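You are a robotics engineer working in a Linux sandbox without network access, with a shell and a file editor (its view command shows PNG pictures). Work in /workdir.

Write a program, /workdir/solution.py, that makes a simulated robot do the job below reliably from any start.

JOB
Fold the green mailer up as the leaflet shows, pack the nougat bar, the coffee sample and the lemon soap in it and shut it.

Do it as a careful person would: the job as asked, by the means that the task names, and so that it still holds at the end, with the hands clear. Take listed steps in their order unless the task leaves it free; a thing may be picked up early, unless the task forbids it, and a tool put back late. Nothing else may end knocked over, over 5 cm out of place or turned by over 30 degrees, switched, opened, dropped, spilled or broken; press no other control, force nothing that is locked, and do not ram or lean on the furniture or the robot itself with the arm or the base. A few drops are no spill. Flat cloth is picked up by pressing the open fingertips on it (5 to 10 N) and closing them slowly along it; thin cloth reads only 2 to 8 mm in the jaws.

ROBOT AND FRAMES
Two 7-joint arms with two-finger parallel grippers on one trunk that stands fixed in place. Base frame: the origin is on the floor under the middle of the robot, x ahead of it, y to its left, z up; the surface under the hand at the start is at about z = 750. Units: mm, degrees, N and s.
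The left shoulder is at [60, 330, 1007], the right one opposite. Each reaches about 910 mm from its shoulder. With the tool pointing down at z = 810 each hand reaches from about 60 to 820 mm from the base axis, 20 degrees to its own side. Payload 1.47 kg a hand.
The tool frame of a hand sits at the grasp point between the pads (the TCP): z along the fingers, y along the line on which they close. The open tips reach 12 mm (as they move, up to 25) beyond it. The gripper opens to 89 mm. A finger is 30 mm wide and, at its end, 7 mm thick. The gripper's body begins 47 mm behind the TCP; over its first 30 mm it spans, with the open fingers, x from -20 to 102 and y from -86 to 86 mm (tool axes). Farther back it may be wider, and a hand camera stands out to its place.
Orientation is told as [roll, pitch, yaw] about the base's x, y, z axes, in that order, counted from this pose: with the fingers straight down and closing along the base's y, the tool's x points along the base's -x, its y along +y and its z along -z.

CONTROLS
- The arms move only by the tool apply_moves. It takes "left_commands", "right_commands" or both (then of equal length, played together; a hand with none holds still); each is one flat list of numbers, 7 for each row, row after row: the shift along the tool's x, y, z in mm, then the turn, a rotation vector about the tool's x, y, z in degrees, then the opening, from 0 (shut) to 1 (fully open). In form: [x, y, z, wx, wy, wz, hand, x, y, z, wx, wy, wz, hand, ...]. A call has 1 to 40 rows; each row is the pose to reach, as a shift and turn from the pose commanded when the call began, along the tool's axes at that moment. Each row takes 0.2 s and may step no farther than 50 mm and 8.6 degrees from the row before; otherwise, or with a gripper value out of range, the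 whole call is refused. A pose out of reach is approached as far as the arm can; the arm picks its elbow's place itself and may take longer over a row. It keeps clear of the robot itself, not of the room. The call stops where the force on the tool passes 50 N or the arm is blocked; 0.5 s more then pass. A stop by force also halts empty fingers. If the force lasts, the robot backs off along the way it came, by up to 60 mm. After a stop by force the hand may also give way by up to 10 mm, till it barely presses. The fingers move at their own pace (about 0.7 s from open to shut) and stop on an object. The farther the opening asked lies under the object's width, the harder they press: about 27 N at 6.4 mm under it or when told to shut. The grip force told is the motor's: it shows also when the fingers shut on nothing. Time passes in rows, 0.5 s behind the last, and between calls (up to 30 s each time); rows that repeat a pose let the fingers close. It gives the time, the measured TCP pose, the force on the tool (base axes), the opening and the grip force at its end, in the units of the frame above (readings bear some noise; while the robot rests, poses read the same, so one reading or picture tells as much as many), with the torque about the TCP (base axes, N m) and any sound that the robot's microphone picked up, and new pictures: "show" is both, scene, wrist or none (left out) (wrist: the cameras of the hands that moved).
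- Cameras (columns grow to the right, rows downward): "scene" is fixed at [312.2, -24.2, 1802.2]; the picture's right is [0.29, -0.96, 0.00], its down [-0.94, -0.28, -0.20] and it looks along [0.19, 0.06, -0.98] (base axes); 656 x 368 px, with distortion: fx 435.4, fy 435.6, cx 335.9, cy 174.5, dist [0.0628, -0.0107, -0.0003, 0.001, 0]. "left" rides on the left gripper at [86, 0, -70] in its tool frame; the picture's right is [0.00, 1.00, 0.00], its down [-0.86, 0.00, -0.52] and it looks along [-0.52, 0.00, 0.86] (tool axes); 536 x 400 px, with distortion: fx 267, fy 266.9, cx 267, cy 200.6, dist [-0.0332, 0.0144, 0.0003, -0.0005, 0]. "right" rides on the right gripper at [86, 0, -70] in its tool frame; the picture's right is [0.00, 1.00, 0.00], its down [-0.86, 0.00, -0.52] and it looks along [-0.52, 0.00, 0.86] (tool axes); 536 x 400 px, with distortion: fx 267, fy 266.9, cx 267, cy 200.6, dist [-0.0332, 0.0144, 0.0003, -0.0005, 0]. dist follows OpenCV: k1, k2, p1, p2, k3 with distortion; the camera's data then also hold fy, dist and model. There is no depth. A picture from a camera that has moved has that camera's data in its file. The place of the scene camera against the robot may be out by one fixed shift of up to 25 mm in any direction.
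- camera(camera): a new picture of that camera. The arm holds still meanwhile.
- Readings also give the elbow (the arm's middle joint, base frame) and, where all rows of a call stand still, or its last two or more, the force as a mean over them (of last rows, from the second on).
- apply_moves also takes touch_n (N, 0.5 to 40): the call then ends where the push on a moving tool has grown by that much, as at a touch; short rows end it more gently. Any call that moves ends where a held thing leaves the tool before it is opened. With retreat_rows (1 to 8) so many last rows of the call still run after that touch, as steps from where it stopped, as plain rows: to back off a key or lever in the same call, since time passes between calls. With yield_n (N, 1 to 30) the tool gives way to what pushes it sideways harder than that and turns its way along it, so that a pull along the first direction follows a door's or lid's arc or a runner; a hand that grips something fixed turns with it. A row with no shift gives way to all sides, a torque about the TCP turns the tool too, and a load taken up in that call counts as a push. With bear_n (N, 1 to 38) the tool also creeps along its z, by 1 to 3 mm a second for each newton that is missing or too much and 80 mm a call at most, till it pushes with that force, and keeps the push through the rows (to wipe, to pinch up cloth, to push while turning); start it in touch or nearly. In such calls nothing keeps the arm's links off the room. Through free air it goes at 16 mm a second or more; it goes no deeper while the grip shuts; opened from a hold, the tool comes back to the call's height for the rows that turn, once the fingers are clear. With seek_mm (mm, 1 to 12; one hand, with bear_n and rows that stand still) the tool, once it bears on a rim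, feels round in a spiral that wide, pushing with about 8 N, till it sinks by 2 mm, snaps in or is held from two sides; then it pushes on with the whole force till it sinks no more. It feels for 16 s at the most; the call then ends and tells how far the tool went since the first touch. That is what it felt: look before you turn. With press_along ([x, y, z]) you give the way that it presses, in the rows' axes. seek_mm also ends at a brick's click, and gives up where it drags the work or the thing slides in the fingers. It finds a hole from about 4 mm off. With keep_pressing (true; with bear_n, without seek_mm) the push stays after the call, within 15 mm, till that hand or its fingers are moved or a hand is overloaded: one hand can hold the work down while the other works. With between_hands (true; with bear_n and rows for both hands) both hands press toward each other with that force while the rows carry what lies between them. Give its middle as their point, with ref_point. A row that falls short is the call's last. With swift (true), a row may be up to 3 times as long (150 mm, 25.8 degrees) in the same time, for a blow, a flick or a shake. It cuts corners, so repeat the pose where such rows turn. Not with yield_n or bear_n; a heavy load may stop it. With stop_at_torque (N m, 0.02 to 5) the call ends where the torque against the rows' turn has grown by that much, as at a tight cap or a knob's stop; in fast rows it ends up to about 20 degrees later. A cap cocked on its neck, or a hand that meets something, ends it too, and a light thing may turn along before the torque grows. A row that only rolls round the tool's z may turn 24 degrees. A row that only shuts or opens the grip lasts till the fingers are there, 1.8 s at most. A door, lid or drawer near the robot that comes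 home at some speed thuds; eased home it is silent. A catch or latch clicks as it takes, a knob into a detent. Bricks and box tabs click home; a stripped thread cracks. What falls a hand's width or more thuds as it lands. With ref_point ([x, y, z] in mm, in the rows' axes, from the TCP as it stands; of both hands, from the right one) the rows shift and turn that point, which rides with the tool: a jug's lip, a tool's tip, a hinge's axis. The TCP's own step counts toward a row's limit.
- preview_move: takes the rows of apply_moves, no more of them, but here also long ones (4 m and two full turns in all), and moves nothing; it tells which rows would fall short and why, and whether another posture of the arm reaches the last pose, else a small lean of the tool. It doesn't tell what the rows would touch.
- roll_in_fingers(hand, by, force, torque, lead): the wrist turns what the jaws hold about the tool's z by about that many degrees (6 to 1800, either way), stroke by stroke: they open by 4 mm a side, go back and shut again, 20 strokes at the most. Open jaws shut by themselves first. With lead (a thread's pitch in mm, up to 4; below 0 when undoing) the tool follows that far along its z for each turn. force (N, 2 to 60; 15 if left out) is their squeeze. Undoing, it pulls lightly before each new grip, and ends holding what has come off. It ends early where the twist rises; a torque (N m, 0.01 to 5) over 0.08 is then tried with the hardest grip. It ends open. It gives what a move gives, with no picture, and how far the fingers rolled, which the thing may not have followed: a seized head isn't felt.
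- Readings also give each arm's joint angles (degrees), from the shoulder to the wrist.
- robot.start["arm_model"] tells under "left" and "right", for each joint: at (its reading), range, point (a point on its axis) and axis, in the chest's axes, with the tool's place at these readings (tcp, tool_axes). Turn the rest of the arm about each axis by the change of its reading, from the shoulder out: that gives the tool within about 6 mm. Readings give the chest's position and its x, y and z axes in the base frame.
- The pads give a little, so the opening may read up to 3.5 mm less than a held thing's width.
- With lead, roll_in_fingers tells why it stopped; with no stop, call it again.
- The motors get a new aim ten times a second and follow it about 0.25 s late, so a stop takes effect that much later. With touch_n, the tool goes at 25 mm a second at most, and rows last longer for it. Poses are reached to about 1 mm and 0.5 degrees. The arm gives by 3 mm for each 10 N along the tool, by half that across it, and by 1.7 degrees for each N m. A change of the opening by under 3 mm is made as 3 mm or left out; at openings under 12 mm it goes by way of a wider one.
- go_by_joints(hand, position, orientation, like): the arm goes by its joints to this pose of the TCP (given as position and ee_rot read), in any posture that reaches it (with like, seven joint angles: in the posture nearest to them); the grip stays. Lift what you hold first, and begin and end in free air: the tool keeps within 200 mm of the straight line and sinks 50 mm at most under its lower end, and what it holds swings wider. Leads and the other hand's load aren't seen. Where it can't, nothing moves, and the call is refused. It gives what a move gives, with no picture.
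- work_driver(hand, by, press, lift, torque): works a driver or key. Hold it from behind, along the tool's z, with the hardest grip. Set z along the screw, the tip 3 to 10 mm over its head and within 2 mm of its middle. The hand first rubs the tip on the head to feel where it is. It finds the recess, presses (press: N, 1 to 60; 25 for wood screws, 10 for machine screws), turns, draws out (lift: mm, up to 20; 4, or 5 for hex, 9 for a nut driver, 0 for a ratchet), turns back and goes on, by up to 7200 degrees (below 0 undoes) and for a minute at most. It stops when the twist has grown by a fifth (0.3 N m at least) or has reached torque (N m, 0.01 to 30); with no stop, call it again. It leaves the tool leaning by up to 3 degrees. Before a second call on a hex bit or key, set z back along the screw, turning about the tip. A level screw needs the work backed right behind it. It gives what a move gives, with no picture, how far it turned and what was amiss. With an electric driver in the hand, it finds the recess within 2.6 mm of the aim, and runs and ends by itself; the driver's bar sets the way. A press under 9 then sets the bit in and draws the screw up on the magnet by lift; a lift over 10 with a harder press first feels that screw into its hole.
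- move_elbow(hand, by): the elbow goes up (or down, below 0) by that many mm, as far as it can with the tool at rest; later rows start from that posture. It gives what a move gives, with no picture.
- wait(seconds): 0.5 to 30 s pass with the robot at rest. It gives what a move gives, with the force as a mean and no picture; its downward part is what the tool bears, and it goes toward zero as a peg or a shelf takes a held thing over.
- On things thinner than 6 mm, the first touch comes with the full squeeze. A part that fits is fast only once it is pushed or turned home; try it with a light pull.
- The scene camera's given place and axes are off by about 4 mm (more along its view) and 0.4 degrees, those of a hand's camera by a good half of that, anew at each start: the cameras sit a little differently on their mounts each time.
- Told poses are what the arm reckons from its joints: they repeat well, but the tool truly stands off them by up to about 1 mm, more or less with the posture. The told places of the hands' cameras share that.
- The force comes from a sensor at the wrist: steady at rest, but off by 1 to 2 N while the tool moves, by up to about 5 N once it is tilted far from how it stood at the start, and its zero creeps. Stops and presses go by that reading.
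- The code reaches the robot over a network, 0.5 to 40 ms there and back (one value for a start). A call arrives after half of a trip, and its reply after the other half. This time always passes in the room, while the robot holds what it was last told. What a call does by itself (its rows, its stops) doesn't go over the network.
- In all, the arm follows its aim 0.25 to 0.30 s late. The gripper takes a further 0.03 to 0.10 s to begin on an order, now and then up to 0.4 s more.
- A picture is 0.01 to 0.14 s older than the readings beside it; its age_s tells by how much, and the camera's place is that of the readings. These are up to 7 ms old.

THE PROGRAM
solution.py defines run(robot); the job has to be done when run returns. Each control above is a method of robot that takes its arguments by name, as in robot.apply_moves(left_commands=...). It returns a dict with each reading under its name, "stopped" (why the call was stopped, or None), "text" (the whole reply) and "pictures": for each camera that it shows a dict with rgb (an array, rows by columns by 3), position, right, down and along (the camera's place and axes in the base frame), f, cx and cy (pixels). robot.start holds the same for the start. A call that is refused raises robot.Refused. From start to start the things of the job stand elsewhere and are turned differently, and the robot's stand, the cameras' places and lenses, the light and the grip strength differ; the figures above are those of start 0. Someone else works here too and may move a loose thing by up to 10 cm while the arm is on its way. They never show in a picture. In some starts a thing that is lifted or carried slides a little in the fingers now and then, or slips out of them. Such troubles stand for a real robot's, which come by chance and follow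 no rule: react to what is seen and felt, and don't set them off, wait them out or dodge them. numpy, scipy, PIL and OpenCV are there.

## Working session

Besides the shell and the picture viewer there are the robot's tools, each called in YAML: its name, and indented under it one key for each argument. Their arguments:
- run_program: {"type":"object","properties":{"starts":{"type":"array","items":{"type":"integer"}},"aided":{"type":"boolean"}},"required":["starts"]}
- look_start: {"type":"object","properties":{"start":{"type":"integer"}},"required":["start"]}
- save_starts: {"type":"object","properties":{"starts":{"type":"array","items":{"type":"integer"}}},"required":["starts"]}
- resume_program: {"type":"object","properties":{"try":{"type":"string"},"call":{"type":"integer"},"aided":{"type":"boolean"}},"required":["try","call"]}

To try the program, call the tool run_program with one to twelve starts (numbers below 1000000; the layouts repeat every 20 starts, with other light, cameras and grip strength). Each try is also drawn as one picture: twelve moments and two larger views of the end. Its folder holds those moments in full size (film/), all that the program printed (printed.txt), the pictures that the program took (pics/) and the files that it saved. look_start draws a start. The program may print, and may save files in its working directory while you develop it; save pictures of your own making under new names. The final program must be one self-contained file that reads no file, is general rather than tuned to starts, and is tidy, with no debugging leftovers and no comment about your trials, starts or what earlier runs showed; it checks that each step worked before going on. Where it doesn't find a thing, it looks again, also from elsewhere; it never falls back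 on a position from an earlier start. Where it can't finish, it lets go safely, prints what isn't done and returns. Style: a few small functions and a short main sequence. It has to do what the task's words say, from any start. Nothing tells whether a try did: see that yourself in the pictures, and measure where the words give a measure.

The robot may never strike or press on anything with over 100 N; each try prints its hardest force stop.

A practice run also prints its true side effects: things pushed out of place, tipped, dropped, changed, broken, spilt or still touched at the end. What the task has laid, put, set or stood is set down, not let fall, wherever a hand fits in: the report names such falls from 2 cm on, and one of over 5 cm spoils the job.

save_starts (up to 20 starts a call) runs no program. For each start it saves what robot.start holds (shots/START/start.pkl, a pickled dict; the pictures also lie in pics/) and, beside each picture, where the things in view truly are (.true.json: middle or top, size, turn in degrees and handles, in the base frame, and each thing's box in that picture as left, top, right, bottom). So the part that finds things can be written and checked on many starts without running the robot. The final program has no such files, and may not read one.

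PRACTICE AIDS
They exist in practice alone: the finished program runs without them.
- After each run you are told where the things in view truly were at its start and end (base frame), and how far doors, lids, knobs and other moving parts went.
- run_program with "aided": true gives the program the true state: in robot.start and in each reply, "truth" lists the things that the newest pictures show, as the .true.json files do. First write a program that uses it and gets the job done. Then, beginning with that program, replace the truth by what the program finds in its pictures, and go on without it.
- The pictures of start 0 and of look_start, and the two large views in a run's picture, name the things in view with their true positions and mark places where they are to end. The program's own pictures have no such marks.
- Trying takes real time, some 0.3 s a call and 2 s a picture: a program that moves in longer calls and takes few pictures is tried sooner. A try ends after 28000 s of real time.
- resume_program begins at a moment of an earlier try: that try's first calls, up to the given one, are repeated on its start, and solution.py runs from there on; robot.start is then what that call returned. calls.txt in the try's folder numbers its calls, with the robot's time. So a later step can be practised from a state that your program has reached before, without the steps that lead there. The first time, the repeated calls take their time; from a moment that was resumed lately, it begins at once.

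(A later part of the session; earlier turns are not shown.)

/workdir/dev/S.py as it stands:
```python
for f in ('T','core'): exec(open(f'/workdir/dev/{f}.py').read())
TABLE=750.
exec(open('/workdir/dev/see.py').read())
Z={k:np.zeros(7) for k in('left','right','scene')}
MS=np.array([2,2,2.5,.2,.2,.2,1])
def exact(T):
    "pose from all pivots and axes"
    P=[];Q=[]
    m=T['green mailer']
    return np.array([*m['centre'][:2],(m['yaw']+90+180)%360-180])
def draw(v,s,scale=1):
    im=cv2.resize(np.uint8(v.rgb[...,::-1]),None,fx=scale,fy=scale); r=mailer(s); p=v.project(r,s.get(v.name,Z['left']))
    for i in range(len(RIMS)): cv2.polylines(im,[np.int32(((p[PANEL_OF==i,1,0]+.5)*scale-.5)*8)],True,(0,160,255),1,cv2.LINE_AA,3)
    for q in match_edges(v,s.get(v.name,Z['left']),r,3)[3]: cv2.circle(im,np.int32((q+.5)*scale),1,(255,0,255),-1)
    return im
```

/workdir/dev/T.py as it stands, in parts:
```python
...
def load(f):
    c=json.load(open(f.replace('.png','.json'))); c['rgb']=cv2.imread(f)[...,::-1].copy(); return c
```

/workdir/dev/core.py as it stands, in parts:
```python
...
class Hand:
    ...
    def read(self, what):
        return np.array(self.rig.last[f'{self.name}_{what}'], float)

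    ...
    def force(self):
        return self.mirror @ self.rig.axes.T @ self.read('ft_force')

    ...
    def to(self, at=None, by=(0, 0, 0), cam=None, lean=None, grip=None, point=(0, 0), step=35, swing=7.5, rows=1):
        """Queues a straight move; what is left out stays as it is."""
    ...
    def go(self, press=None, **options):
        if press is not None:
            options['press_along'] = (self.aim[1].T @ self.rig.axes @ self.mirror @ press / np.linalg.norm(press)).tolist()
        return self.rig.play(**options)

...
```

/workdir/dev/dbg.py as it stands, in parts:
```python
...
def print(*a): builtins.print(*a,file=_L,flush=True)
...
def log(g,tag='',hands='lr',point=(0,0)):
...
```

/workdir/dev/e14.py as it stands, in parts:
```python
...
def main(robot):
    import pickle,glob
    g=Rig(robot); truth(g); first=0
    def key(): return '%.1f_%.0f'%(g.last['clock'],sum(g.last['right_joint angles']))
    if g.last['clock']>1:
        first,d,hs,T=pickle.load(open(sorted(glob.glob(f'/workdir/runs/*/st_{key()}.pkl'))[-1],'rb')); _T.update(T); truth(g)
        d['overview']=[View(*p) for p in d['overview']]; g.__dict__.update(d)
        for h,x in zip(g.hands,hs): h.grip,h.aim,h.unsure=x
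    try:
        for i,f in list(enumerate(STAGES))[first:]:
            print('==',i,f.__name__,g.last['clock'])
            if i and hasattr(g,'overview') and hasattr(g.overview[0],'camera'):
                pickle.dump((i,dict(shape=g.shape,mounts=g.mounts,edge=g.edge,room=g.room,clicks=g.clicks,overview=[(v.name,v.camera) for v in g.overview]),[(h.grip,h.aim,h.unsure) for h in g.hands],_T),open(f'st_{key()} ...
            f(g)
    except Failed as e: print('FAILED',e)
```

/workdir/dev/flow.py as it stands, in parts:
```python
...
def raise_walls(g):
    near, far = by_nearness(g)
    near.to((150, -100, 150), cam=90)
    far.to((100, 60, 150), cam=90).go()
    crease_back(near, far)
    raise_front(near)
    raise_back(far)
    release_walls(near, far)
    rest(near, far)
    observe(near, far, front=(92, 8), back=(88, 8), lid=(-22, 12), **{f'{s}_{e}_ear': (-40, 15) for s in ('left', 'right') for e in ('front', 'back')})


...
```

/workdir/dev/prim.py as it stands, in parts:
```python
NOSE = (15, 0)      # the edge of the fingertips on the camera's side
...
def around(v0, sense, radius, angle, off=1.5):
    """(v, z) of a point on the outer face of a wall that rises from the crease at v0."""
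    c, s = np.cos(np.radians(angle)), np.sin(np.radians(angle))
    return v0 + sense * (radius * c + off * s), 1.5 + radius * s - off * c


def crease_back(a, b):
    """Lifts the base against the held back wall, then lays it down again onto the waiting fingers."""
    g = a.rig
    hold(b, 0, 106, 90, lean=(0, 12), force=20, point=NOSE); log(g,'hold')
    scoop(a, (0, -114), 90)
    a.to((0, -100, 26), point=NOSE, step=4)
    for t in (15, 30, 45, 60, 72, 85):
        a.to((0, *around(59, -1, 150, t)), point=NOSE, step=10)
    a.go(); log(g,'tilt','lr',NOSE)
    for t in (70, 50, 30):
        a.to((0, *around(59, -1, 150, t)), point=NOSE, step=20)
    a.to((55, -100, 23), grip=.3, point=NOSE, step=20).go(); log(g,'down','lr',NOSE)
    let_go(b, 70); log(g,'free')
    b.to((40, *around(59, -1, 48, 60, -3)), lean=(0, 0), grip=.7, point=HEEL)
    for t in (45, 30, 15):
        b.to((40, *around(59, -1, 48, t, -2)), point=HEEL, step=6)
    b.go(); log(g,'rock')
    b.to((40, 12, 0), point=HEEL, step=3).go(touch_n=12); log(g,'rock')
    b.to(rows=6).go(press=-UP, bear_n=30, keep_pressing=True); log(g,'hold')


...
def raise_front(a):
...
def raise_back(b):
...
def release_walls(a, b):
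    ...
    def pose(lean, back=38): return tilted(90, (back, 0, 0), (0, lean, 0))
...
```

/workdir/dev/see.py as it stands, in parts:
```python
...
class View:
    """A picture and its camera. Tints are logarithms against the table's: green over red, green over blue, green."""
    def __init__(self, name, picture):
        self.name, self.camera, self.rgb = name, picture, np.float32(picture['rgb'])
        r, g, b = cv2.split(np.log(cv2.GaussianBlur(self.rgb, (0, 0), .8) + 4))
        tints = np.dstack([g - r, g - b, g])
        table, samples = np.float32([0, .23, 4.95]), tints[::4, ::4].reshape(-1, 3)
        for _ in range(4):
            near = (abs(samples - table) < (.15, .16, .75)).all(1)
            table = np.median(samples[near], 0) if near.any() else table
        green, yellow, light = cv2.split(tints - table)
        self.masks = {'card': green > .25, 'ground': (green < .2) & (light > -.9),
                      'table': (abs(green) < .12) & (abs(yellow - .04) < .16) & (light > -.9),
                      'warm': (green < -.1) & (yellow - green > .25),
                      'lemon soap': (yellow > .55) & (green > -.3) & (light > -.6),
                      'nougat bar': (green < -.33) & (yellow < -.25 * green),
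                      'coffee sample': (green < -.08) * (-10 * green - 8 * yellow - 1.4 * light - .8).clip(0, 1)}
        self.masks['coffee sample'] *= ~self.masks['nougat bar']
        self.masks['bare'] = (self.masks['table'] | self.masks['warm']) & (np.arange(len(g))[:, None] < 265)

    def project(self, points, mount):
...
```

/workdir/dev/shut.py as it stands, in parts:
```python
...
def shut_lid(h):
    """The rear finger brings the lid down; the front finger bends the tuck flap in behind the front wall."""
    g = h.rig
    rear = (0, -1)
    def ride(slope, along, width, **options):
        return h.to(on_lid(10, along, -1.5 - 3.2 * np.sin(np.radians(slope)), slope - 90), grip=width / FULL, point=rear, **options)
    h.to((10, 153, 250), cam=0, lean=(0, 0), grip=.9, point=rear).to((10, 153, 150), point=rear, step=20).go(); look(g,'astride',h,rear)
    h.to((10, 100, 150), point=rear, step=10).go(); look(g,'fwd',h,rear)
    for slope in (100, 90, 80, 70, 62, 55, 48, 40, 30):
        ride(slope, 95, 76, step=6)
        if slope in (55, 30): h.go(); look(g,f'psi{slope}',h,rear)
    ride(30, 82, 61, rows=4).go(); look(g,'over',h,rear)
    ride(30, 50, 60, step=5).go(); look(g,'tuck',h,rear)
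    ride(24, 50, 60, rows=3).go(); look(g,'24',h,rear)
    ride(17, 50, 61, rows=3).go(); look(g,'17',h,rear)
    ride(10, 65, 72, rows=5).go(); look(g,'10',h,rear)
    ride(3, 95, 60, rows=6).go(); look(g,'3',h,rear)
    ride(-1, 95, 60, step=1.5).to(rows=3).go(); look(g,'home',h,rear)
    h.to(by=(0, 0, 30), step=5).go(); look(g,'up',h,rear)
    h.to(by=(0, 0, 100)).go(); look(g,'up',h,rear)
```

resume_program:
  try: "067_start19"
  call: 97
  aided: true

```text
start 19: the program ran to its end; ended at 773 s after 197 calls; force stops 0; side effects: none; picture: runs/068_start19/film.png
truly, at the start (base frame, mm): green mailer middle [435.0, 9.0, 751.0], turned -84.0 degrees; nougat bar middle [524.0, 352.0, 767.0], turned 99.0 degrees; green mailer inside top [439.0, 10.0, 753.0], turned -84.0 degrees; coffee sample middle [514.0, -423.0, 767.0], turned 5.0 degrees; lemon soap middle [499.0, -332.0, 767.0], turned 14.0 degrees; green mailer left outer wall middle [421.0, 131.0, 751.0], turned to -0.0 degrees (shut 90.0, open 0.0); green mailer left back ear middle [508.0, 134.0, 751.0], turned to 0.0 degrees (shut 90.0, open 0.0); green mailer left wall top middle [418.0, 163.0, 751.0], turned to 0.0 degrees (shut 90.0, open 0.0); green mailer left inner wall middle [414.0, 195.0, 751.0], turned to 0.0 degrees (shut 90.0, open 0.0); green mailer back wall middle [522.0, 19.0, 751.0], turned to -0.0 degrees (shut 90.0, open 0.0); green mailer left front ear middle [336.0, 115.0, 751.0], turned to -0.0 degrees (shut 90.0, open 0.0); green mailer front wall middle [348.0, 0.0, 751.0], turned to 0.0 degrees (shut 90.0, open 0.0); green mailer left lid wing middle [598.0, 131.0, 751.0], turned to 0.0 degrees (shut 90.0, open 0.0); green mailer lid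 middle [608.0, 28.0, 751.0], turned to -0.0 degrees (shut 90.0, open 0.0); green mailer right inner wall middle [455.0, -176.0, 751.0], turned to 0.0 degrees (shut 90.0, open 0.0); green mailer right outer wall middle [448.0, -112.0, 751.0], turned to -0.0 degrees (shut 90.0, open 0.0)
truly, at the end (base frame, mm): green mailer middle [401.0, 0.0, 751.0], turned -90.0 degrees; nougat bar middle [398.0, -2.0, 762.0], turned 90.0 degrees; green mailer inside top [405.0, 0.0, 753.0], turned -90.0 degrees; coffee sample middle [395.0, -33.0, 780.0], turned 180.0 degrees; lemon soap middle [401.0, 32.0, 780.0], turned -180.0 degrees; green mailer left lid wing middle [478.0, 79.0, 869.0], turned to 98.2 degrees (shut 90.0, open 0.0); green mailer right lid wing middle [478.0, -78.0, 869.0], turned to 101.3 degrees (shut 90.0, open 0.0); green mailer left wall top middle [401.0, 90.0, 810.0], turned to 86.9 degrees (shut 90.0, open 0.0); green mailer right wall top middle [401.0, -90.0, 810.0], turned to 87.7 degrees (shut 90.0, open 0.0); green mailer tuck flap middle [517.0, 0.0, 926.0], turned to 59.3 degrees (shut 90.0, open 0.0); green mailer left outer wall middle [401.0, 94.0, 781.0], turned to 89.5 degrees (shut 90.0, open 0.0); green mailer right outer wall middle [401.0, -93.0, 781.0], turned to 89.5 degrees (shut 90.0, open 0.0); green mailer left front ear middle [368.0, 90.0, 779.0], turned to 89.5 degrees (shut 90.0, open 0.0); green mailer right front ear middle [368.0, -90.0, 779.0], turned to 89.5 degrees (shut 90.0, open 0.0); green mailer left inner wall middle [401.0, 87.0, 781.0], turned to 92.4 degrees (shut 90.0, open 0.0); green mailer right inner wall middle [401.0, -86.0, 781.0], turned to 91.5 degrees (shut 90.0, open 0.0)
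truly, parts that move: green mailer left outer wall turns from 90 (shut) to 0 (open) degrees: -0 at the start, -0 to 90.6 on the way, 89.5 at the end; green mailer left back ear turns from 90 (shut) to 0 (open) degrees: 0 at the start, -78.3 to 154.5 on the way, 89.5 at the end; green mailer left wall top turns from 90 (shut) to 0 (open) degrees: 0 at the start, 0 to 90.3 on the way, 86.9 at the end; green mailer left inner wall turns from 90 (shut) to 0 (open) degrees: 0 at the start, 0 to 136.8 on the way, 92.4 at the end; green mailer back wall turns from 90 (shut) to 0 (open) degrees: -0 at the start, -0 to 162.9 on the way, 89.6 at the end; green mailer left front ear turns from 90 (shut) to 0 (open) degrees: -0 at the start, -77.6 to 159.5 on the way, 89.5 at the end; green mailer front wall turns from 90 (shut) to 0 (open) degrees: 0 at the start, 0 to 161.9 on the way, 89.8 at the end; green mailer left lid wing turns from 90 (shut) to 0 (open) degrees: 0 at the start, 0 to 164.7 on the way, 98.2 at the end
```

```bash
cd /workdir && dev/C; dev/L 330 | grep "^==\|^SEE\|^poor\|^!!\|FAIL\|^sight\|^felt\|^grip\|^put\|^packed\|^home\|^squeeze" | sed 's/ | [a-z]*=.*//' | cut -c1-170; dev/V -6 -5 -4
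```

```text
068_start19 right_side:97 left_side:138 fold_lid:182 <lambda>:230 <lambda>:246 <lambda>:260 shut:288
== 3 right_side 247.9
SEE r 276s n182 r0.011 at 413 -18 -0.6 err 2.1 0.2 -0.6 sd 0.7 0.7
home 90.6 15.5 15.2 F -2.2 -4.2 31.6 op 20.9 0.0 [90.1, 71.3, 101.5, 83.1, 83.1, 89.6, 89.6] tab 79.62 3.85 
home 91.7 15.7 13.4 F -2.1 -3.9 31.7 op 20.4 0.1 [89.6, 91.2, 89.3, 88.2, 87.9, 89.5, 89.5] tab 87.11 1.21 
!! rest 694 ['ow 1 (row 1: joint 1, 5 at its end (1 is at the shoulder); short by 9.0 mm and 0.0 degrees)']
SEE l+r 352s n415 r0.007 at 412 -17 -0.4 err 0.1 0.6 -0.4 sd 0.4 0.3
== 4 left_side 351.8
SEE l 359s n173 r0.007 at 413 -17 -0.2 err 1.4 0.6 -0.2 sd 0.7 0.7
SEE l 387s n176 r0.006 at 415 -18 -0.1 err 1.1 -0.2 -0.1 sd 0.6 0.7
home 91.4 15.5 15.1 F 0.9 -4.0 32.9 op 20.4 0.0 [89.8, 69.9, 107.8, 88.3, 88.1, 89.5, 89.5] tab 84.67 3.65 
home 91.5 15.3 13.3 F -0.9 -4.0 31.7 op 20.9 0.1 [89.6, 90.3, 90.2, 89.2, 88.1, 89.5, 89.5] tab 87.11 1.31 
!! rest 694 ['w 2 (row 2: joint 1, 5 at its end (1 is at the shoulder); short by 10.0 mm and 0.0 degrees)']
SEE l+r 456s n400 r0.008 at 416 -17 -0.1 err -0.1 -0.3 -0.1 sd 0.4 0.3
== 5 fold_lid 455.5
squeeze 513s 47 93 116 F -0.3 -0.3 -0.3 op 8.8 bw=90? fw=90 llw=0? l=-27 rlw=169 tf=-1 BOX -1 1 3 y1 t1 
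squeeze 579s 48 92 115 F 0.3 -0.3 0.1 op 11.6 bw=91? fw=90 llw=165 l=-27 rlw=101? tf=-1 BOX -1 1 3 y0 t1 
SEE l+r 618s n455 r0.004 at 401 -0 0.1 err -0.3 -0.0 0.1 sd 0.4 0.3
== 6 <lambda> 618.5
sight nougat bar 6 90 522 354 99 524 352 767 99 0
sight nougat bar 1 88 525 354 99 524 352 767 99 0
felt    634s |l 354.3 125.3 8.0 F -0.2 0.7 0.9
grip 31.2 10.6
put     646s |l 0.6 -1.9 5.3 F -0.1 1.1 0.4
packed nougat bar 83 402 -3 90 2 -3 12 90 0
== 7 <lambda> 659.7
sight coffee sample 6 67 516 -420 6 514 -423 767 5 0
sight coffee sample 1 73 513 -423 6 514 -423 767 5 0
felt    672s |r 424.4 109.2 7.6 F -0.9 0.3 -0.7
grip 47.6 10.3
put     686s |r 31.3 -1.0 22.2 F -0.9 0.2 -0.5
packed coffee sample 53 402 -18 111 31 -6 30 180 0
== 8 <lambda> 697.5
sight lemon soap 6 91 501 -336 15 500 -332 767 14 0
sight lemon soap 1 88 498 -333 12 500 -332 767 14 0
felt    709s |r 333.5 97.8 7.8 F -0.7 0.0 -0.8
grip 44.0 17.8
put     714s |r 293.1 55.8 39.6 F -1.3 -0.3 -1.2
packed lemon soap 0 60 -750 177 308 75 17 46 0
sight lemon soap 6 91 501 -336 15 476 -308 767 46 0
sight lemon soap 1 88 477 -309 45 476 -308 767 46 0
sight lemon soap 1 91 477 -309 45 476 -308 767 46 0
felt    742s |r 308.1 76.9 7.5 F -1.1 -0.5 0.3
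grip 44.0 18.4
put     756s |r -31.8 -1.4 22.5 F -1.1 0.3 -1.5
packed lemon soap 89 405 33 3 -32 0 30 -180 0
== 9 shut 767.3
poor 444 28530 3308
poor 438 28541 3287
poor 456 19312 3948
poor 459 19313 3944
FAILED the mailer is not seen as expected
['324_right.png', '335_right.png', '339_left.png']
```

View /workdir/v/a.png

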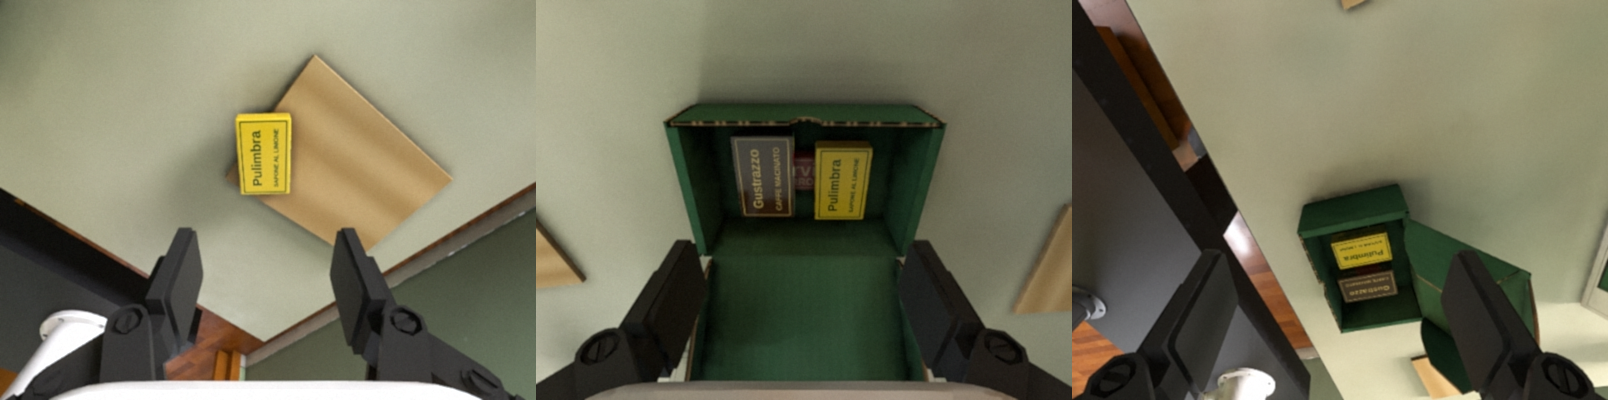

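```bash
cd /workdir && ls runs/068*/pics/*.png | tail -14 | xargs -n1 basename | paste -s; grep -n "left the tool" -r runs/068*/*.txt | head -3; cat > dev/t13.py <<'E'
exec(open('/workdir/dev/S.py').read())
import sys
ims=[]
for f in sys.argv[1:]:
    c=load(glob.glob(f'/workdir/runs/{f}*.png')[0]); v=View('right',c)
    m=np.dstack([v.masks['lemon soap'],v.masks['coffee sample'],v.masks['nougat bar']]); ims.append(np.vstack([np.uint8(v.rgb[...,::-1]),np.uint8(m*255)]))
cv2.imwrite('v/a.png',np.hstack(ims))
E
python3 - <<'E'
exec(open('/workdir/dev/S.py').read())
c=load(glob.glob('/workdir/runs/068*/pics/335_right.png')[0]); r,g,b=cv2.split(np.log(cv2.GaussianBlur(np.float32(c['rgb']),(0,0),.8)+4)); t=np.dstack([g-r,g-b,g]); ref=np.median(t[:90].reshape(-1,3),0)
for n,(y,x) in dict(cof1=(145,210),cof2=(160,252),cof3=(205,215),nou=(160,268),card=(130,350),table=(110,100)).items(): print(n,t[y-2:y+3,x-2:x+3].mean((0,1))-ref)
E
```

```text
277_right.png	280_left.png	290_left.png	295_right.png	305_right.png	310_right.png	318_right.png	322_right.png	324_right.png	335_right.png	339_left.png	340_right.png	342_left.png	343_right.png
runs/068_start19/log.txt:100:put     714s |r 293.1 55.8 39.6 F -1.3 -0.3 -1.2 | bw=90 fw=90? lbe=90? lfe=90? liw=92? llw=98 low=90? lwt=87 l=-35 rbe=90 rfe=90 riw=92 rlw=101 row=90 rwt=88 tf=59? STOP:row 11 (right hand): the held thing left the tool 
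cof1 [-0.02 -0.08 -0.58]
cof2 [-0.09  0.07 -0.4 ]
cof3 [-0.22  0.14 -0.98]
nou [-0.39 -0.05 -1.06]
card [ 0.56  0.31 -1.85]
table [ 0.   -0.03  0.29]
```

```bash
cd /workdir && python3 - <<'E'
s=open('dev/see.py').read()
s=s.replace("'coffee sample': (green < -.08) *","'coffee sample': (green < .06) * (yellow > -.16 - green * .55) *")
s=s.replace("        self.masks['coffee sample'] *= ~self.masks['nougat bar']\n","")
s=s.replace("""        self.masks['bare'] = (self.masks['table'] | self.masks['warm']) & (np.arange(len(g))[:, None] < 265)
""","""        bare = np.uint8((self.masks['table'] | self.masks['warm']) & (np.arange(len(g))[:, None] < 265))
        _, patches, sizes, _ = cv2.connectedComponentsWithStats(bare)
        self.masks['bare'] = (bare > 0) & (sizes[patches, 4] > 6000)
""")
open('dev/see.py','w').write(s)
s=open('dev/flow.py').read()
s=s.replace("""    near.to((150, -100, 150), cam=90)
    far.to((100, 60, 150), cam=90).go()
    crease_back(near, far)
    raise_front(near)
    raise_back(far)
    release_walls(near, far)
""","""    far.to((150, -100, 150), cam=90)
    near.to((100, 60, 150), cam=90).go()
    crease_back(far, near)
    raise_front(far)
    raise_back(near)
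    release_walls(far, near)
""")
open('dev/flow.py','w').write(s)
s=open('dev/prim.py').read()
s=s.replace("a.to((0, *around(59, -1, 150, t)), point=NOSE, step=10)","a.to((t / 3, *around(59, -1, 150, t)), point=NOSE, step=10)").replace("a.to((0, *around(59, -1, 150, t)), point=NOSE, step=20)","a.to((30, *around(59, -1, 150, t)), point=NOSE, step=20)")
open('dev/prim.py','w').write(s)
E
dev/B see prim lid shut flow pack e14; VEL=999 python3 dev/mock.py 11 12 13 17 7 9| grep -v "fold_side:" | grep -B1 "^ "; python3 dev/t13.py 068*/pics/310 068*/pics/290 068*/pics/305 068*/pics/335; python3 dev/t8.py | tail -7
```

```text
== 11 calls 227 at 528 61 -11 [490 139] [425 0]
 25 crease_back:544<raise_walls r {'arms': 28}
== 12 calls 227 at 515 155 20 [490 81] [425 0]
 103 close_side:649<fold_side r {'arms': 40, 'margin': 0}
--
== 17 calls 223 at 426 76 -20 [416 133] [400 0]
 96 close_side:649<fold_side r {'board': 3}
 101 lock:80<fold_side r {'arms': 36}
== 7 calls 219 at 428 -50 -1 [428 -50] [400 0]
 92 close_side:649<fold_side r {'board': 2}
lemon soap 24 scores [0.76 0.78 0.78 0.82 0.87 0.89] err [ 6.1 10.2  5. ] [2.92 3.81 2.37]
  false [0.24 0.25 0.27 0.29 0.31 0.32] missed []
coffee sample 27 scores [0.54 0.56 0.6  0.61 0.64 0.65] err [6.73 5.02 7.  ] [3.13 2.46 3.34]
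  false [0.38 0.39 0.41 0.41 0.5  0.66] missed []
nougat bar 19 scores [0.58 0.72 0.73 0.78 0.8  0.81] err [13.72  5.73  6.  ] [4.6  2.47 2.58]
  false [0.4  0.47 0.54 0.56 0.58 0.6 ] missed []
lem [ 0.91  1.1  -1.95 -1.  ] lem [ 0.9   1.1  -1.95 -1.  ] cof [ 0.75 -1.33 -0.48  2.  ] cof [ 0.52 -1.33 -0.48  2.  ] nou [ 0.92 -0.37 -2.2  -1.  ] nou [ 0.85 -4.12 -0.21 -4.  ] lem [ 0.87 -0.75  0.66  1.  ] lem [ 0.93 -4.99  0.36  1.  ] cof [ 0.73  1.91  1.17 -2.  ] cof [ 0.73 -2.23  0.21 -2.  ] nou [ 0.87  3.16 -0.02 -3.  ] nou [ 0.85  3.16 -0.02 -3.  ] 
```

View /workdir/v/a.png

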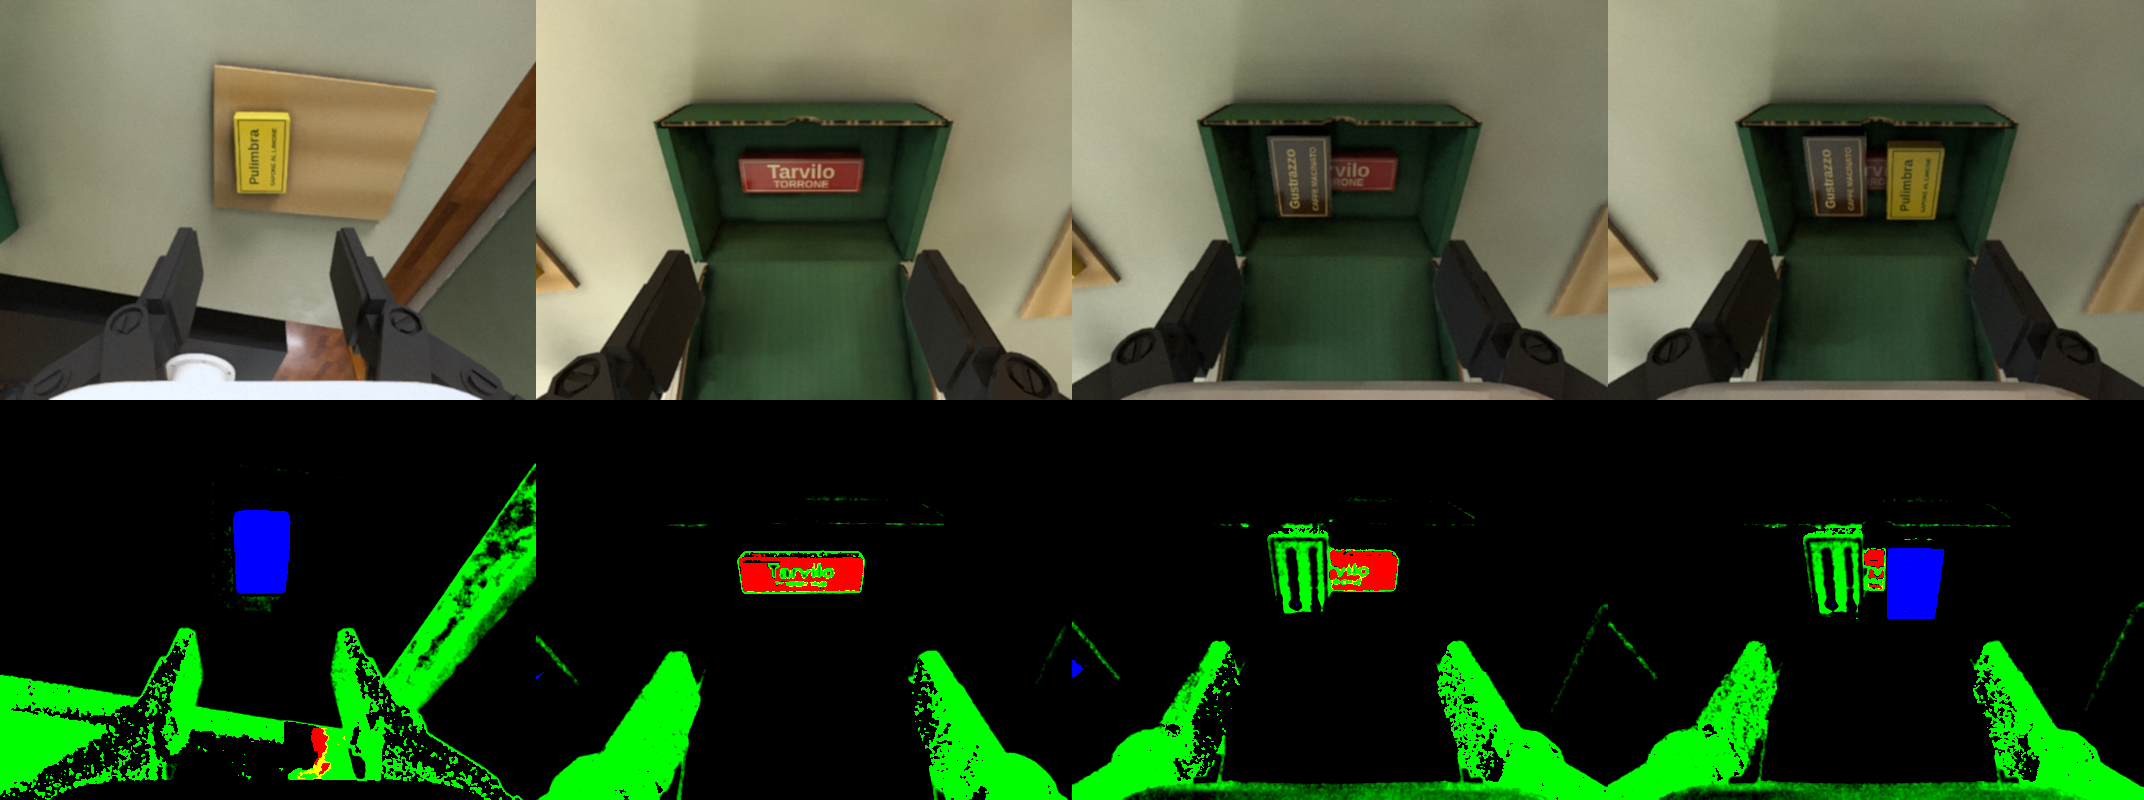

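```bash
cd /workdir; dev/B see prim lid shut flow pack e14
```

```text
(no output)
```

resume_program:
  try: "068_start19"
  call: 288
  aided: true

```text
start 19: the program crashed; ended at 771 s after 0 calls; force stops 0; side effects: lemon soap was let fall 5 cm into its place; picture: runs/069_start19/film.png
truly, at the start (base frame, mm): green mailer middle [435.0, 9.0, 751.0], turned -84.0 degrees; nougat bar middle [524.0, 352.0, 767.0], turned 99.0 degrees; green mailer inside top [439.0, 10.0, 753.0], turned -84.0 degrees; coffee sample middle [514.0, -423.0, 767.0], turned 5.0 degrees; lemon soap middle [499.0, -332.0, 767.0], turned 14.0 degrees; green mailer left outer wall middle [421.0, 131.0, 751.0], turned to -0.0 degrees (shut 90.0, open 0.0); green mailer left back ear middle [508.0, 134.0, 751.0], turned to 0.0 degrees (shut 90.0, open 0.0); green mailer left wall top middle [418.0, 163.0, 751.0], turned to 0.0 degrees (shut 90.0, open 0.0); green mailer left inner wall middle [414.0, 195.0, 751.0], turned to 0.0 degrees (shut 90.0, open 0.0); green mailer back wall middle [522.0, 19.0, 751.0], turned to -0.0 degrees (shut 90.0, open 0.0); green mailer left front ear middle [336.0, 115.0, 751.0], turned to -0.0 degrees (shut 90.0, open 0.0); green mailer front wall middle [348.0, 0.0, 751.0], turned to 0.0 degrees (shut 90.0, open 0.0); green mailer left lid wing middle [598.0, 131.0, 751.0], turned to 0.0 degrees (shut 90.0, open 0.0); green mailer lid middle [608.0, 28.0, 751.0], turned to -0.0 degrees (shut 90.0, open 0.0); green mailer right inner wall middle [455.0, -176.0, 751.0], turned to 0.0 degrees (shut 90.0, open 0.0); green mailer right outer wall middle [448.0, -112.0, 751.0], turned to -0.0 degrees (shut 90.0, open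 0.0)
truly, at the end (base frame, mm): green mailer middle [401.0, 0.0, 751.0], turned -90.0 degrees; nougat bar middle [399.0, -2.0, 762.0], turned 90.0 degrees; green mailer inside top [405.0, 0.0, 753.0], turned -90.0 degrees; coffee sample middle [396.0, -32.0, 780.0], turned -180.0 degrees; lemon soap middle [399.0, 33.0, 780.0], turned 178.0 degrees; green mailer left lid wing middle [478.0, 79.0, 869.0], turned to 99.0 degrees (shut 90.0, open 0.0); green mailer right lid wing middle [478.0, -78.0, 869.0], turned to 98.9 degrees (shut 90.0, open 0.0); green mailer left wall top middle [401.0, 91.0, 810.0], turned to 86.4 degrees (shut 90.0, open 0.0); green mailer right wall top middle [401.0, -90.0, 810.0], turned to 87.6 degrees (shut 90.0, open 0.0); green mailer left outer wall middle [401.0, 94.0, 781.0], turned to 89.5 degrees (shut 90.0, open 0.0); green mailer right outer wall middle [401.0, -93.0, 781.0], turned to 89.5 degrees (shut 90.0, open 0.0); green mailer left front ear middle [368.0, 91.0, 779.0], turned to 89.5 degrees (shut 90.0, open 0.0); green mailer right front ear middle [368.0, -90.0, 779.0], turned to 89.5 degrees (shut 90.0, open 0.0); green mailer left inner wall middle [401.0, 87.0, 781.0], turned to 92.8 degrees (shut 90.0, open 0.0); green mailer right inner wall middle [401.0, -86.0, 781.0], turned to 91.7 degrees (shut 90.0, open 0.0); green mailer left back ear middle [434.0, 91.0, 779.0], turned to 89.5 degrees (shut 90.0, open 0.0)
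truly, parts that move: green mailer left outer wall turns from 90 (shut) to 0 (open) degrees: -0 at the start, -0 to 90.6 on the way, 89.5 at the end; green mailer left back ear turns from 90 (shut) to 0 (open) degrees: 0 at the start, 0 to 90.2 on the way, 89.5 at the end; green mailer left wall top turns from 90 (shut) to 0 (open) degrees: 0 at the start, 0 to 86.4 on the way, 86.4 at the end; green mailer left inner wall turns from 90 (shut) to 0 (open) degrees: 0 at the start, 0 to 137.4 on the way, 92.8 at the end; green mailer back wall turns from 90 (shut) to 0 (open) degrees: -0 at the start, -0 to 90.6 on the way, 89.4 at the end; green mailer left front ear turns from 90 (shut) to 0 (open) degrees: -0 at the start, -0 to 90.2 on the way, 89.5 at the end; green mailer front wall turns from 90 (shut) to 0 (open) degrees: 0 at the start, 0 to 89.8 on the way, 89.8 at the end; green mailer left lid wing turns from 90 (shut) to 0 (open) degrees: 0 at the start, -0.1 to 165.4 on the way, 99 at the end
Traceback (most recent call last):
  File "solution.py", line 237, in run
    try: main(robot)
         ~~~~^^^^^^^
  File "solution.py", line 1083, in main
    first,d,hs,T=pickle.load(open(sorted(glob.glob(f'/workdir/runs/*/st_{key()}.pkl'))[-1],'rb')); _T.update(T); truth(g)
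                                  ~~~~~~~~~~~~~~~~~~~~~~~~~~~~~~~~~~~~~~~~~~~~~~~~~~~~^^^^
IndexError: list index out of range
```

```bash
cd /workdir && python3 - <<'E'
s=open('dev/e14.py').read()
s=s.replace("pickle.load(open(sorted(glob.glob(f'/workdir/runs/*/st_{key()}.pkl'))[-1],'rb'))","pickle.load(open(F,'rb'))")
s=s.replace("        first,d,hs,T=","        F=min(sorted(glob.glob(f'/workdir/runs/{FROM}*/st_*.pkl'))[::-1],key=lambda f:abs(float(f.split('_')[-2])-g.last['clock'])); print(F)\n        first,d,hs,T=")
s=s.replace("        for h,x in zip(g.hands,hs): h.grip,h.aim,h.unsure=x","        for h,x in zip(g.hands,hs):\n            if np.linalg.norm(x[1][0]-h.pose()[0])<15 and np.linalg.norm(h.force())>5: h.grip,h.aim,h.unsure=x")
open('dev/e14.py','w').write(s)
E
cat > dev/M <<'E'
#!/bin/bash
cd /workdir; echo "FROM='$1'" > dev/from.py; dev/B from see prim lid shut flow pack e14
E
chmod +x dev/M; dev/M 068
```

```text
(no output)
```

resume_program:
  try: "068_start19"
  call: 288
  aided: true

```text
start 19: the program ran to its end; ended at 830 s after 32 calls; force stops 0; side effects: lemon soap was let fall 5 cm into its place; picture: runs/070_start19/film.png
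truly, at the start (base frame, mm): green mailer middle [435.0, 9.0, 751.0], turned -84.0 degrees; nougat bar middle [524.0, 352.0, 767.0], turned 99.0 degrees; green mailer inside top [439.0, 10.0, 753.0], turned -84.0 degrees; coffee sample middle [514.0, -423.0, 767.0], turned 5.0 degrees; lemon soap middle [499.0, -332.0, 767.0], turned 14.0 degrees; green mailer left outer wall middle [421.0, 131.0, 751.0], turned to -0.0 degrees (shut 90.0, open 0.0); green mailer left back ear middle [508.0, 134.0, 751.0], turned to 0.0 degrees (shut 90.0, open 0.0); green mailer left wall top middle [418.0, 163.0, 751.0], turned to 0.0 degrees (shut 90.0, open 0.0); green mailer left inner wall middle [414.0, 195.0, 751.0], turned to 0.0 degrees (shut 90.0, open 0.0); green mailer back wall middle [522.0, 19.0, 751.0], turned to -0.0 degrees (shut 90.0, open 0.0); green mailer left front ear middle [336.0, 115.0, 751.0], turned to -0.0 degrees (shut 90.0, open 0.0); green mailer front wall middle [348.0, 0.0, 751.0], turned to 0.0 degrees (shut 90.0, open 0.0); green mailer left lid wing middle [598.0, 131.0, 751.0], turned to 0.0 degrees (shut 90.0, open 0.0); green mailer lid middle [608.0, 28.0, 751.0], turned to -0.0 degrees (shut 90.0, open 0.0); green mailer right inner wall middle [455.0, -176.0, 751.0], turned to 0.0 degrees (shut 90.0, open 0.0); green mailer right outer wall middle [448.0, -112.0, 751.0], turned to -0.0 degrees (shut 90.0, open 0.0)
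truly, at the end (base frame, mm): green mailer middle [399.0, -2.0, 751.0], turned -92.0 degrees; green mailer right wall top middle [396.0, -92.0, 810.0], turned to 87.2 degrees (shut 90.0, open 0.0); green mailer left wall top middle [402.0, 88.0, 810.0], turned to 86.4 degrees (shut 90.0, open 0.0); green mailer right lid wing middle [396.0, -80.0, 788.0], turned to 98.9 degrees (shut 90.0, open 0.0); green mailer right outer wall middle [396.0, -95.0, 781.0], turned to 89.5 degrees (shut 90.0, open 0.0); green mailer left lid wing middle [401.0, 77.0, 788.0], turned to 98.9 degrees (shut 90.0, open 0.0); green mailer left outer wall middle [403.0, 92.0, 781.0], turned to 89.5 degrees (shut 90.0, open 0.0); green mailer right inner wall middle [396.0, -88.0, 781.0], turned to 92.1 degrees (shut 90.0, open 0.0); green mailer left inner wall middle [402.0, 85.0, 781.0], turned to 92.9 degrees (shut 90.0, open 0.0); green mailer lid middle [400.0, -2.0, 809.0], turned to 89.3 degrees (shut 90.0, open 0.0); green mailer back wall middle [458.0, -4.0, 781.0], turned to 91.2 degrees (shut 90.0, open 0.0); green mailer tuck flap middle [343.0, 0.0, 783.0], turned to 90.3 degrees (shut 90.0, open 0.0); green mailer front wall middle [340.0, 0.0, 780.0], turned to 89.1 degrees (shut 90.0, open 0.0); left sample board middle [524.0, 352.0, 754.0], turned 96.0 degrees; right sample board middle [508.0, -379.0, 754.0], turned 9.0 degrees
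truly, parts that move: green mailer left outer wall turns from 90 (shut) to 0 (open) degrees: -0 at the start, -0 to 90.4 on the way, 89.5 at the end; green mailer left back ear turns from 90 (shut) to 0 (open) degrees: 0 at the start, 0 to 90 on the way, 89.5 at the end; green mailer left wall top turns from 90 (shut) to 0 (open) degrees: 0 at the start, 0 to 86.4 on the way, 86.4 at the end; green mailer left inner wall turns from 90 (shut) to 0 (open) degrees: 0 at the start, 0 to 92.9 on the way, 92.9 at the end; green mailer back wall turns from 90 (shut) to 0 (open) degrees: -0 at the start, -0 to 91.3 on the way, 91.2 at the end; green mailer left front ear turns from 90 (shut) to 0 (open) degrees: -0 at the start, -0 to 90 on the way, 89.5 at the end; green mailer front wall turns from 90 (shut) to 0 (open) degrees: 0 at the start, 0 to 89.8 on the way, 89.1 at the end; green mailer left lid wing turns from 90 (shut) to 0 (open) degrees: 0 at the start, 0 to 99 on the way, 98.9 at the end
```

```bash
cd /workdir && dev/L 200 | cut -c1-200; dev/V -3 -2 -1
```

```text
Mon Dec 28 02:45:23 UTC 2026
/workdir/runs/070_start19
/workdir/runs/068_start19/st_767.3_201.pkl
== 9 shut 771.1
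SEE l+r 775s n446 r0.005 at 401 -0 0.2 err 0.0 -0.3 0.2 sd 0.4 0.2 | f=91~1(90) b=90~1(90) l=-36~1(-35)
presswall789s |l 88.7 -23.4 61.9 F 3.0 -6.8 24.9 | bw=89 fw=90 lbe=90 lfe=90 liw=93 llw=99 low=90 lwt=86 l=-35 rbe=90? rfe=90? riw=92 rlw=99? row=90? rwt=88 tf=59? 
astride 793s 10 154 151 F -0.5 0.1 -1.1 op 79.9 bw=89 fw=90 llw=99 l=-35 rlw=99 tf=59 BOX -0 -0 1 y-0 t0 
fwd 795s 11 100 150 F -0.9 0.9 -0.7 op 79.9 bw=91 fw=90 llw=99 l=-21 rlw=99 tf=59 BOX -0 -0 1 y-0 t0 
psi55 799s 10 9 140 F -1.0 1.7 -0.9 op 77.1 bw=91? fw=90 llw=99 l=31 rlw=99 tf=59 BOX -0 -0 1 y-0 t0 
psi30 801s 10 -20 111 F -1.2 0.9 0.9 op 77.1 bw=91? fw=90 llw=99 l=56 rlw=99 tf=59 BOX -0 -0 1 y-0 t0 
over 802s 10 -9 104 F -1.1 0.3 1.0 op 61.2 bw=91? fw=90 llw=99 l=56 rlw=99 tf=59 BOX -0 -0 1 y-0 t0 
tuck 805s 11 17 87 F -2.0 -2.7 1.5 op 60.8 bw=91? fw=90 llw=99 l=61 rlw=99 tf=107 BOX -0 1 1 y-0 t0 
24 806s 10 16 84 F -0.4 -2.8 3.8 op 61.6 bw=91? fw=90 llw=99 l=63 rlw=99 tf=105 BOX -0 1 1 y-0 t0 
17 807s 10 14 81 F -0.3 -1.7 6.2 op 62.4 bw=91? fw=90 llw=99 l=66 rlw=99 tf=104 BOX -0 1 1 y-0 t0 
10 809s 11 -1 75 F 0.2 2.8 1.3 op 73.2 bw=91? fw=89 llw=99 l=75 rlw=99 tf=100 BOX 1 -2 1 y-2 t0 
3 811s 10 -35 67 F -0.5 0.6 0.7 op 59.6 bw=91? fw=89 llw=99 l=85 rlw=99 tf=94 BOX 2 -2 1 y-2 t0 
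home 813s 10 -36 60 F -0.8 0.8 0.8 op 59.6 bw=91? fw=89 llw=99 l=89 rlw=99 tf=90 BOX 2 -2 1 y-2 t0 
up 815s 10 -36 90 F -0.7 0.0 -1.2 op 59.2 bw=91? fw=89 llw=99 l=89 rlw=99? tf=90 BOX 2 -2 1 y-2 t0 
up 816s 10 -36 189 F -1.2 0.3 -1.2 op 59.2 bw=91 fw=89 llw=99 l=89 rlw=99? tf=90 BOX 2 -2 1 y-2 t0 
SEE l+r 829s n506 r0.006 at 399 -2 -1.8 err 0.4 0.1 0.2 sd 0.4 0.4 | f=90~1(89) b=93~0(91) l=88~1(89) t=90~1(90) lw=90~1(99) rw=90~1(99)
== 10 end 829.0
end 829s 173 18 210 F -0.6 -0.0 -0.8 op 88.8 bw=91 fw=89 llw=99 l=89 rlw=99 tf=90 BOX 0 -0 1 y-0 t0 
['371_left.png', '372_right.png', '373_scene.png']
```

View /workdir/v/a.png

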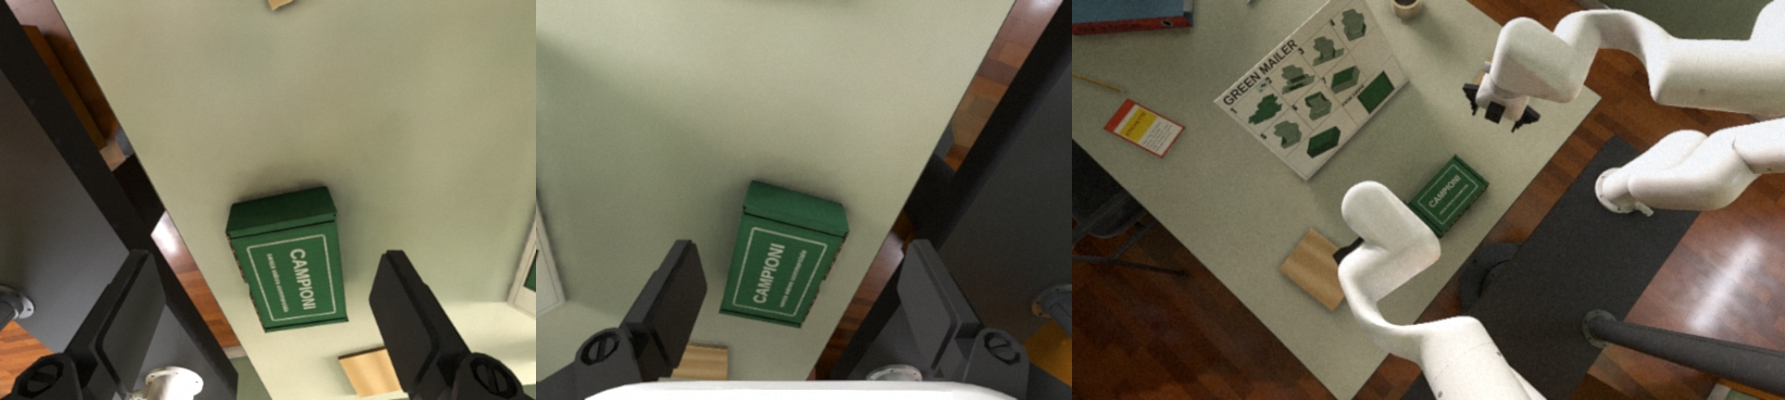

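```bash
cd /workdir && sed -i 's/ride(30, 50, 60, step=5)/ride(30, 50, 55, step=5)/; s/ride(24, 50, 60, rows=3)/ride(24, 50, 55, rows=3)/; s/ride(17, 50, 61, rows=3)/ride(17, 50, 57, rows=3)/' dev/shut.py && dev/M; cat > dev/R <<'E'
#!/bin/bash
# brief of the runs with this prefix
for d in /workdir/runs/$1*; do echo "## $(basename $d) $(grep '^==' $d/log.txt | tail -1) $(grep '^edge [0-9.]* goal' $d/log.txt)"; grep "^poor\|^!!\|FAIL\|^abort\|^end\|STOP:.*left the" $d/log.txt | cut -c1-${2:-220}; tail -3 $d/printed.txt; done
E
chmod +x dev/R
```

```text
(no output)
```

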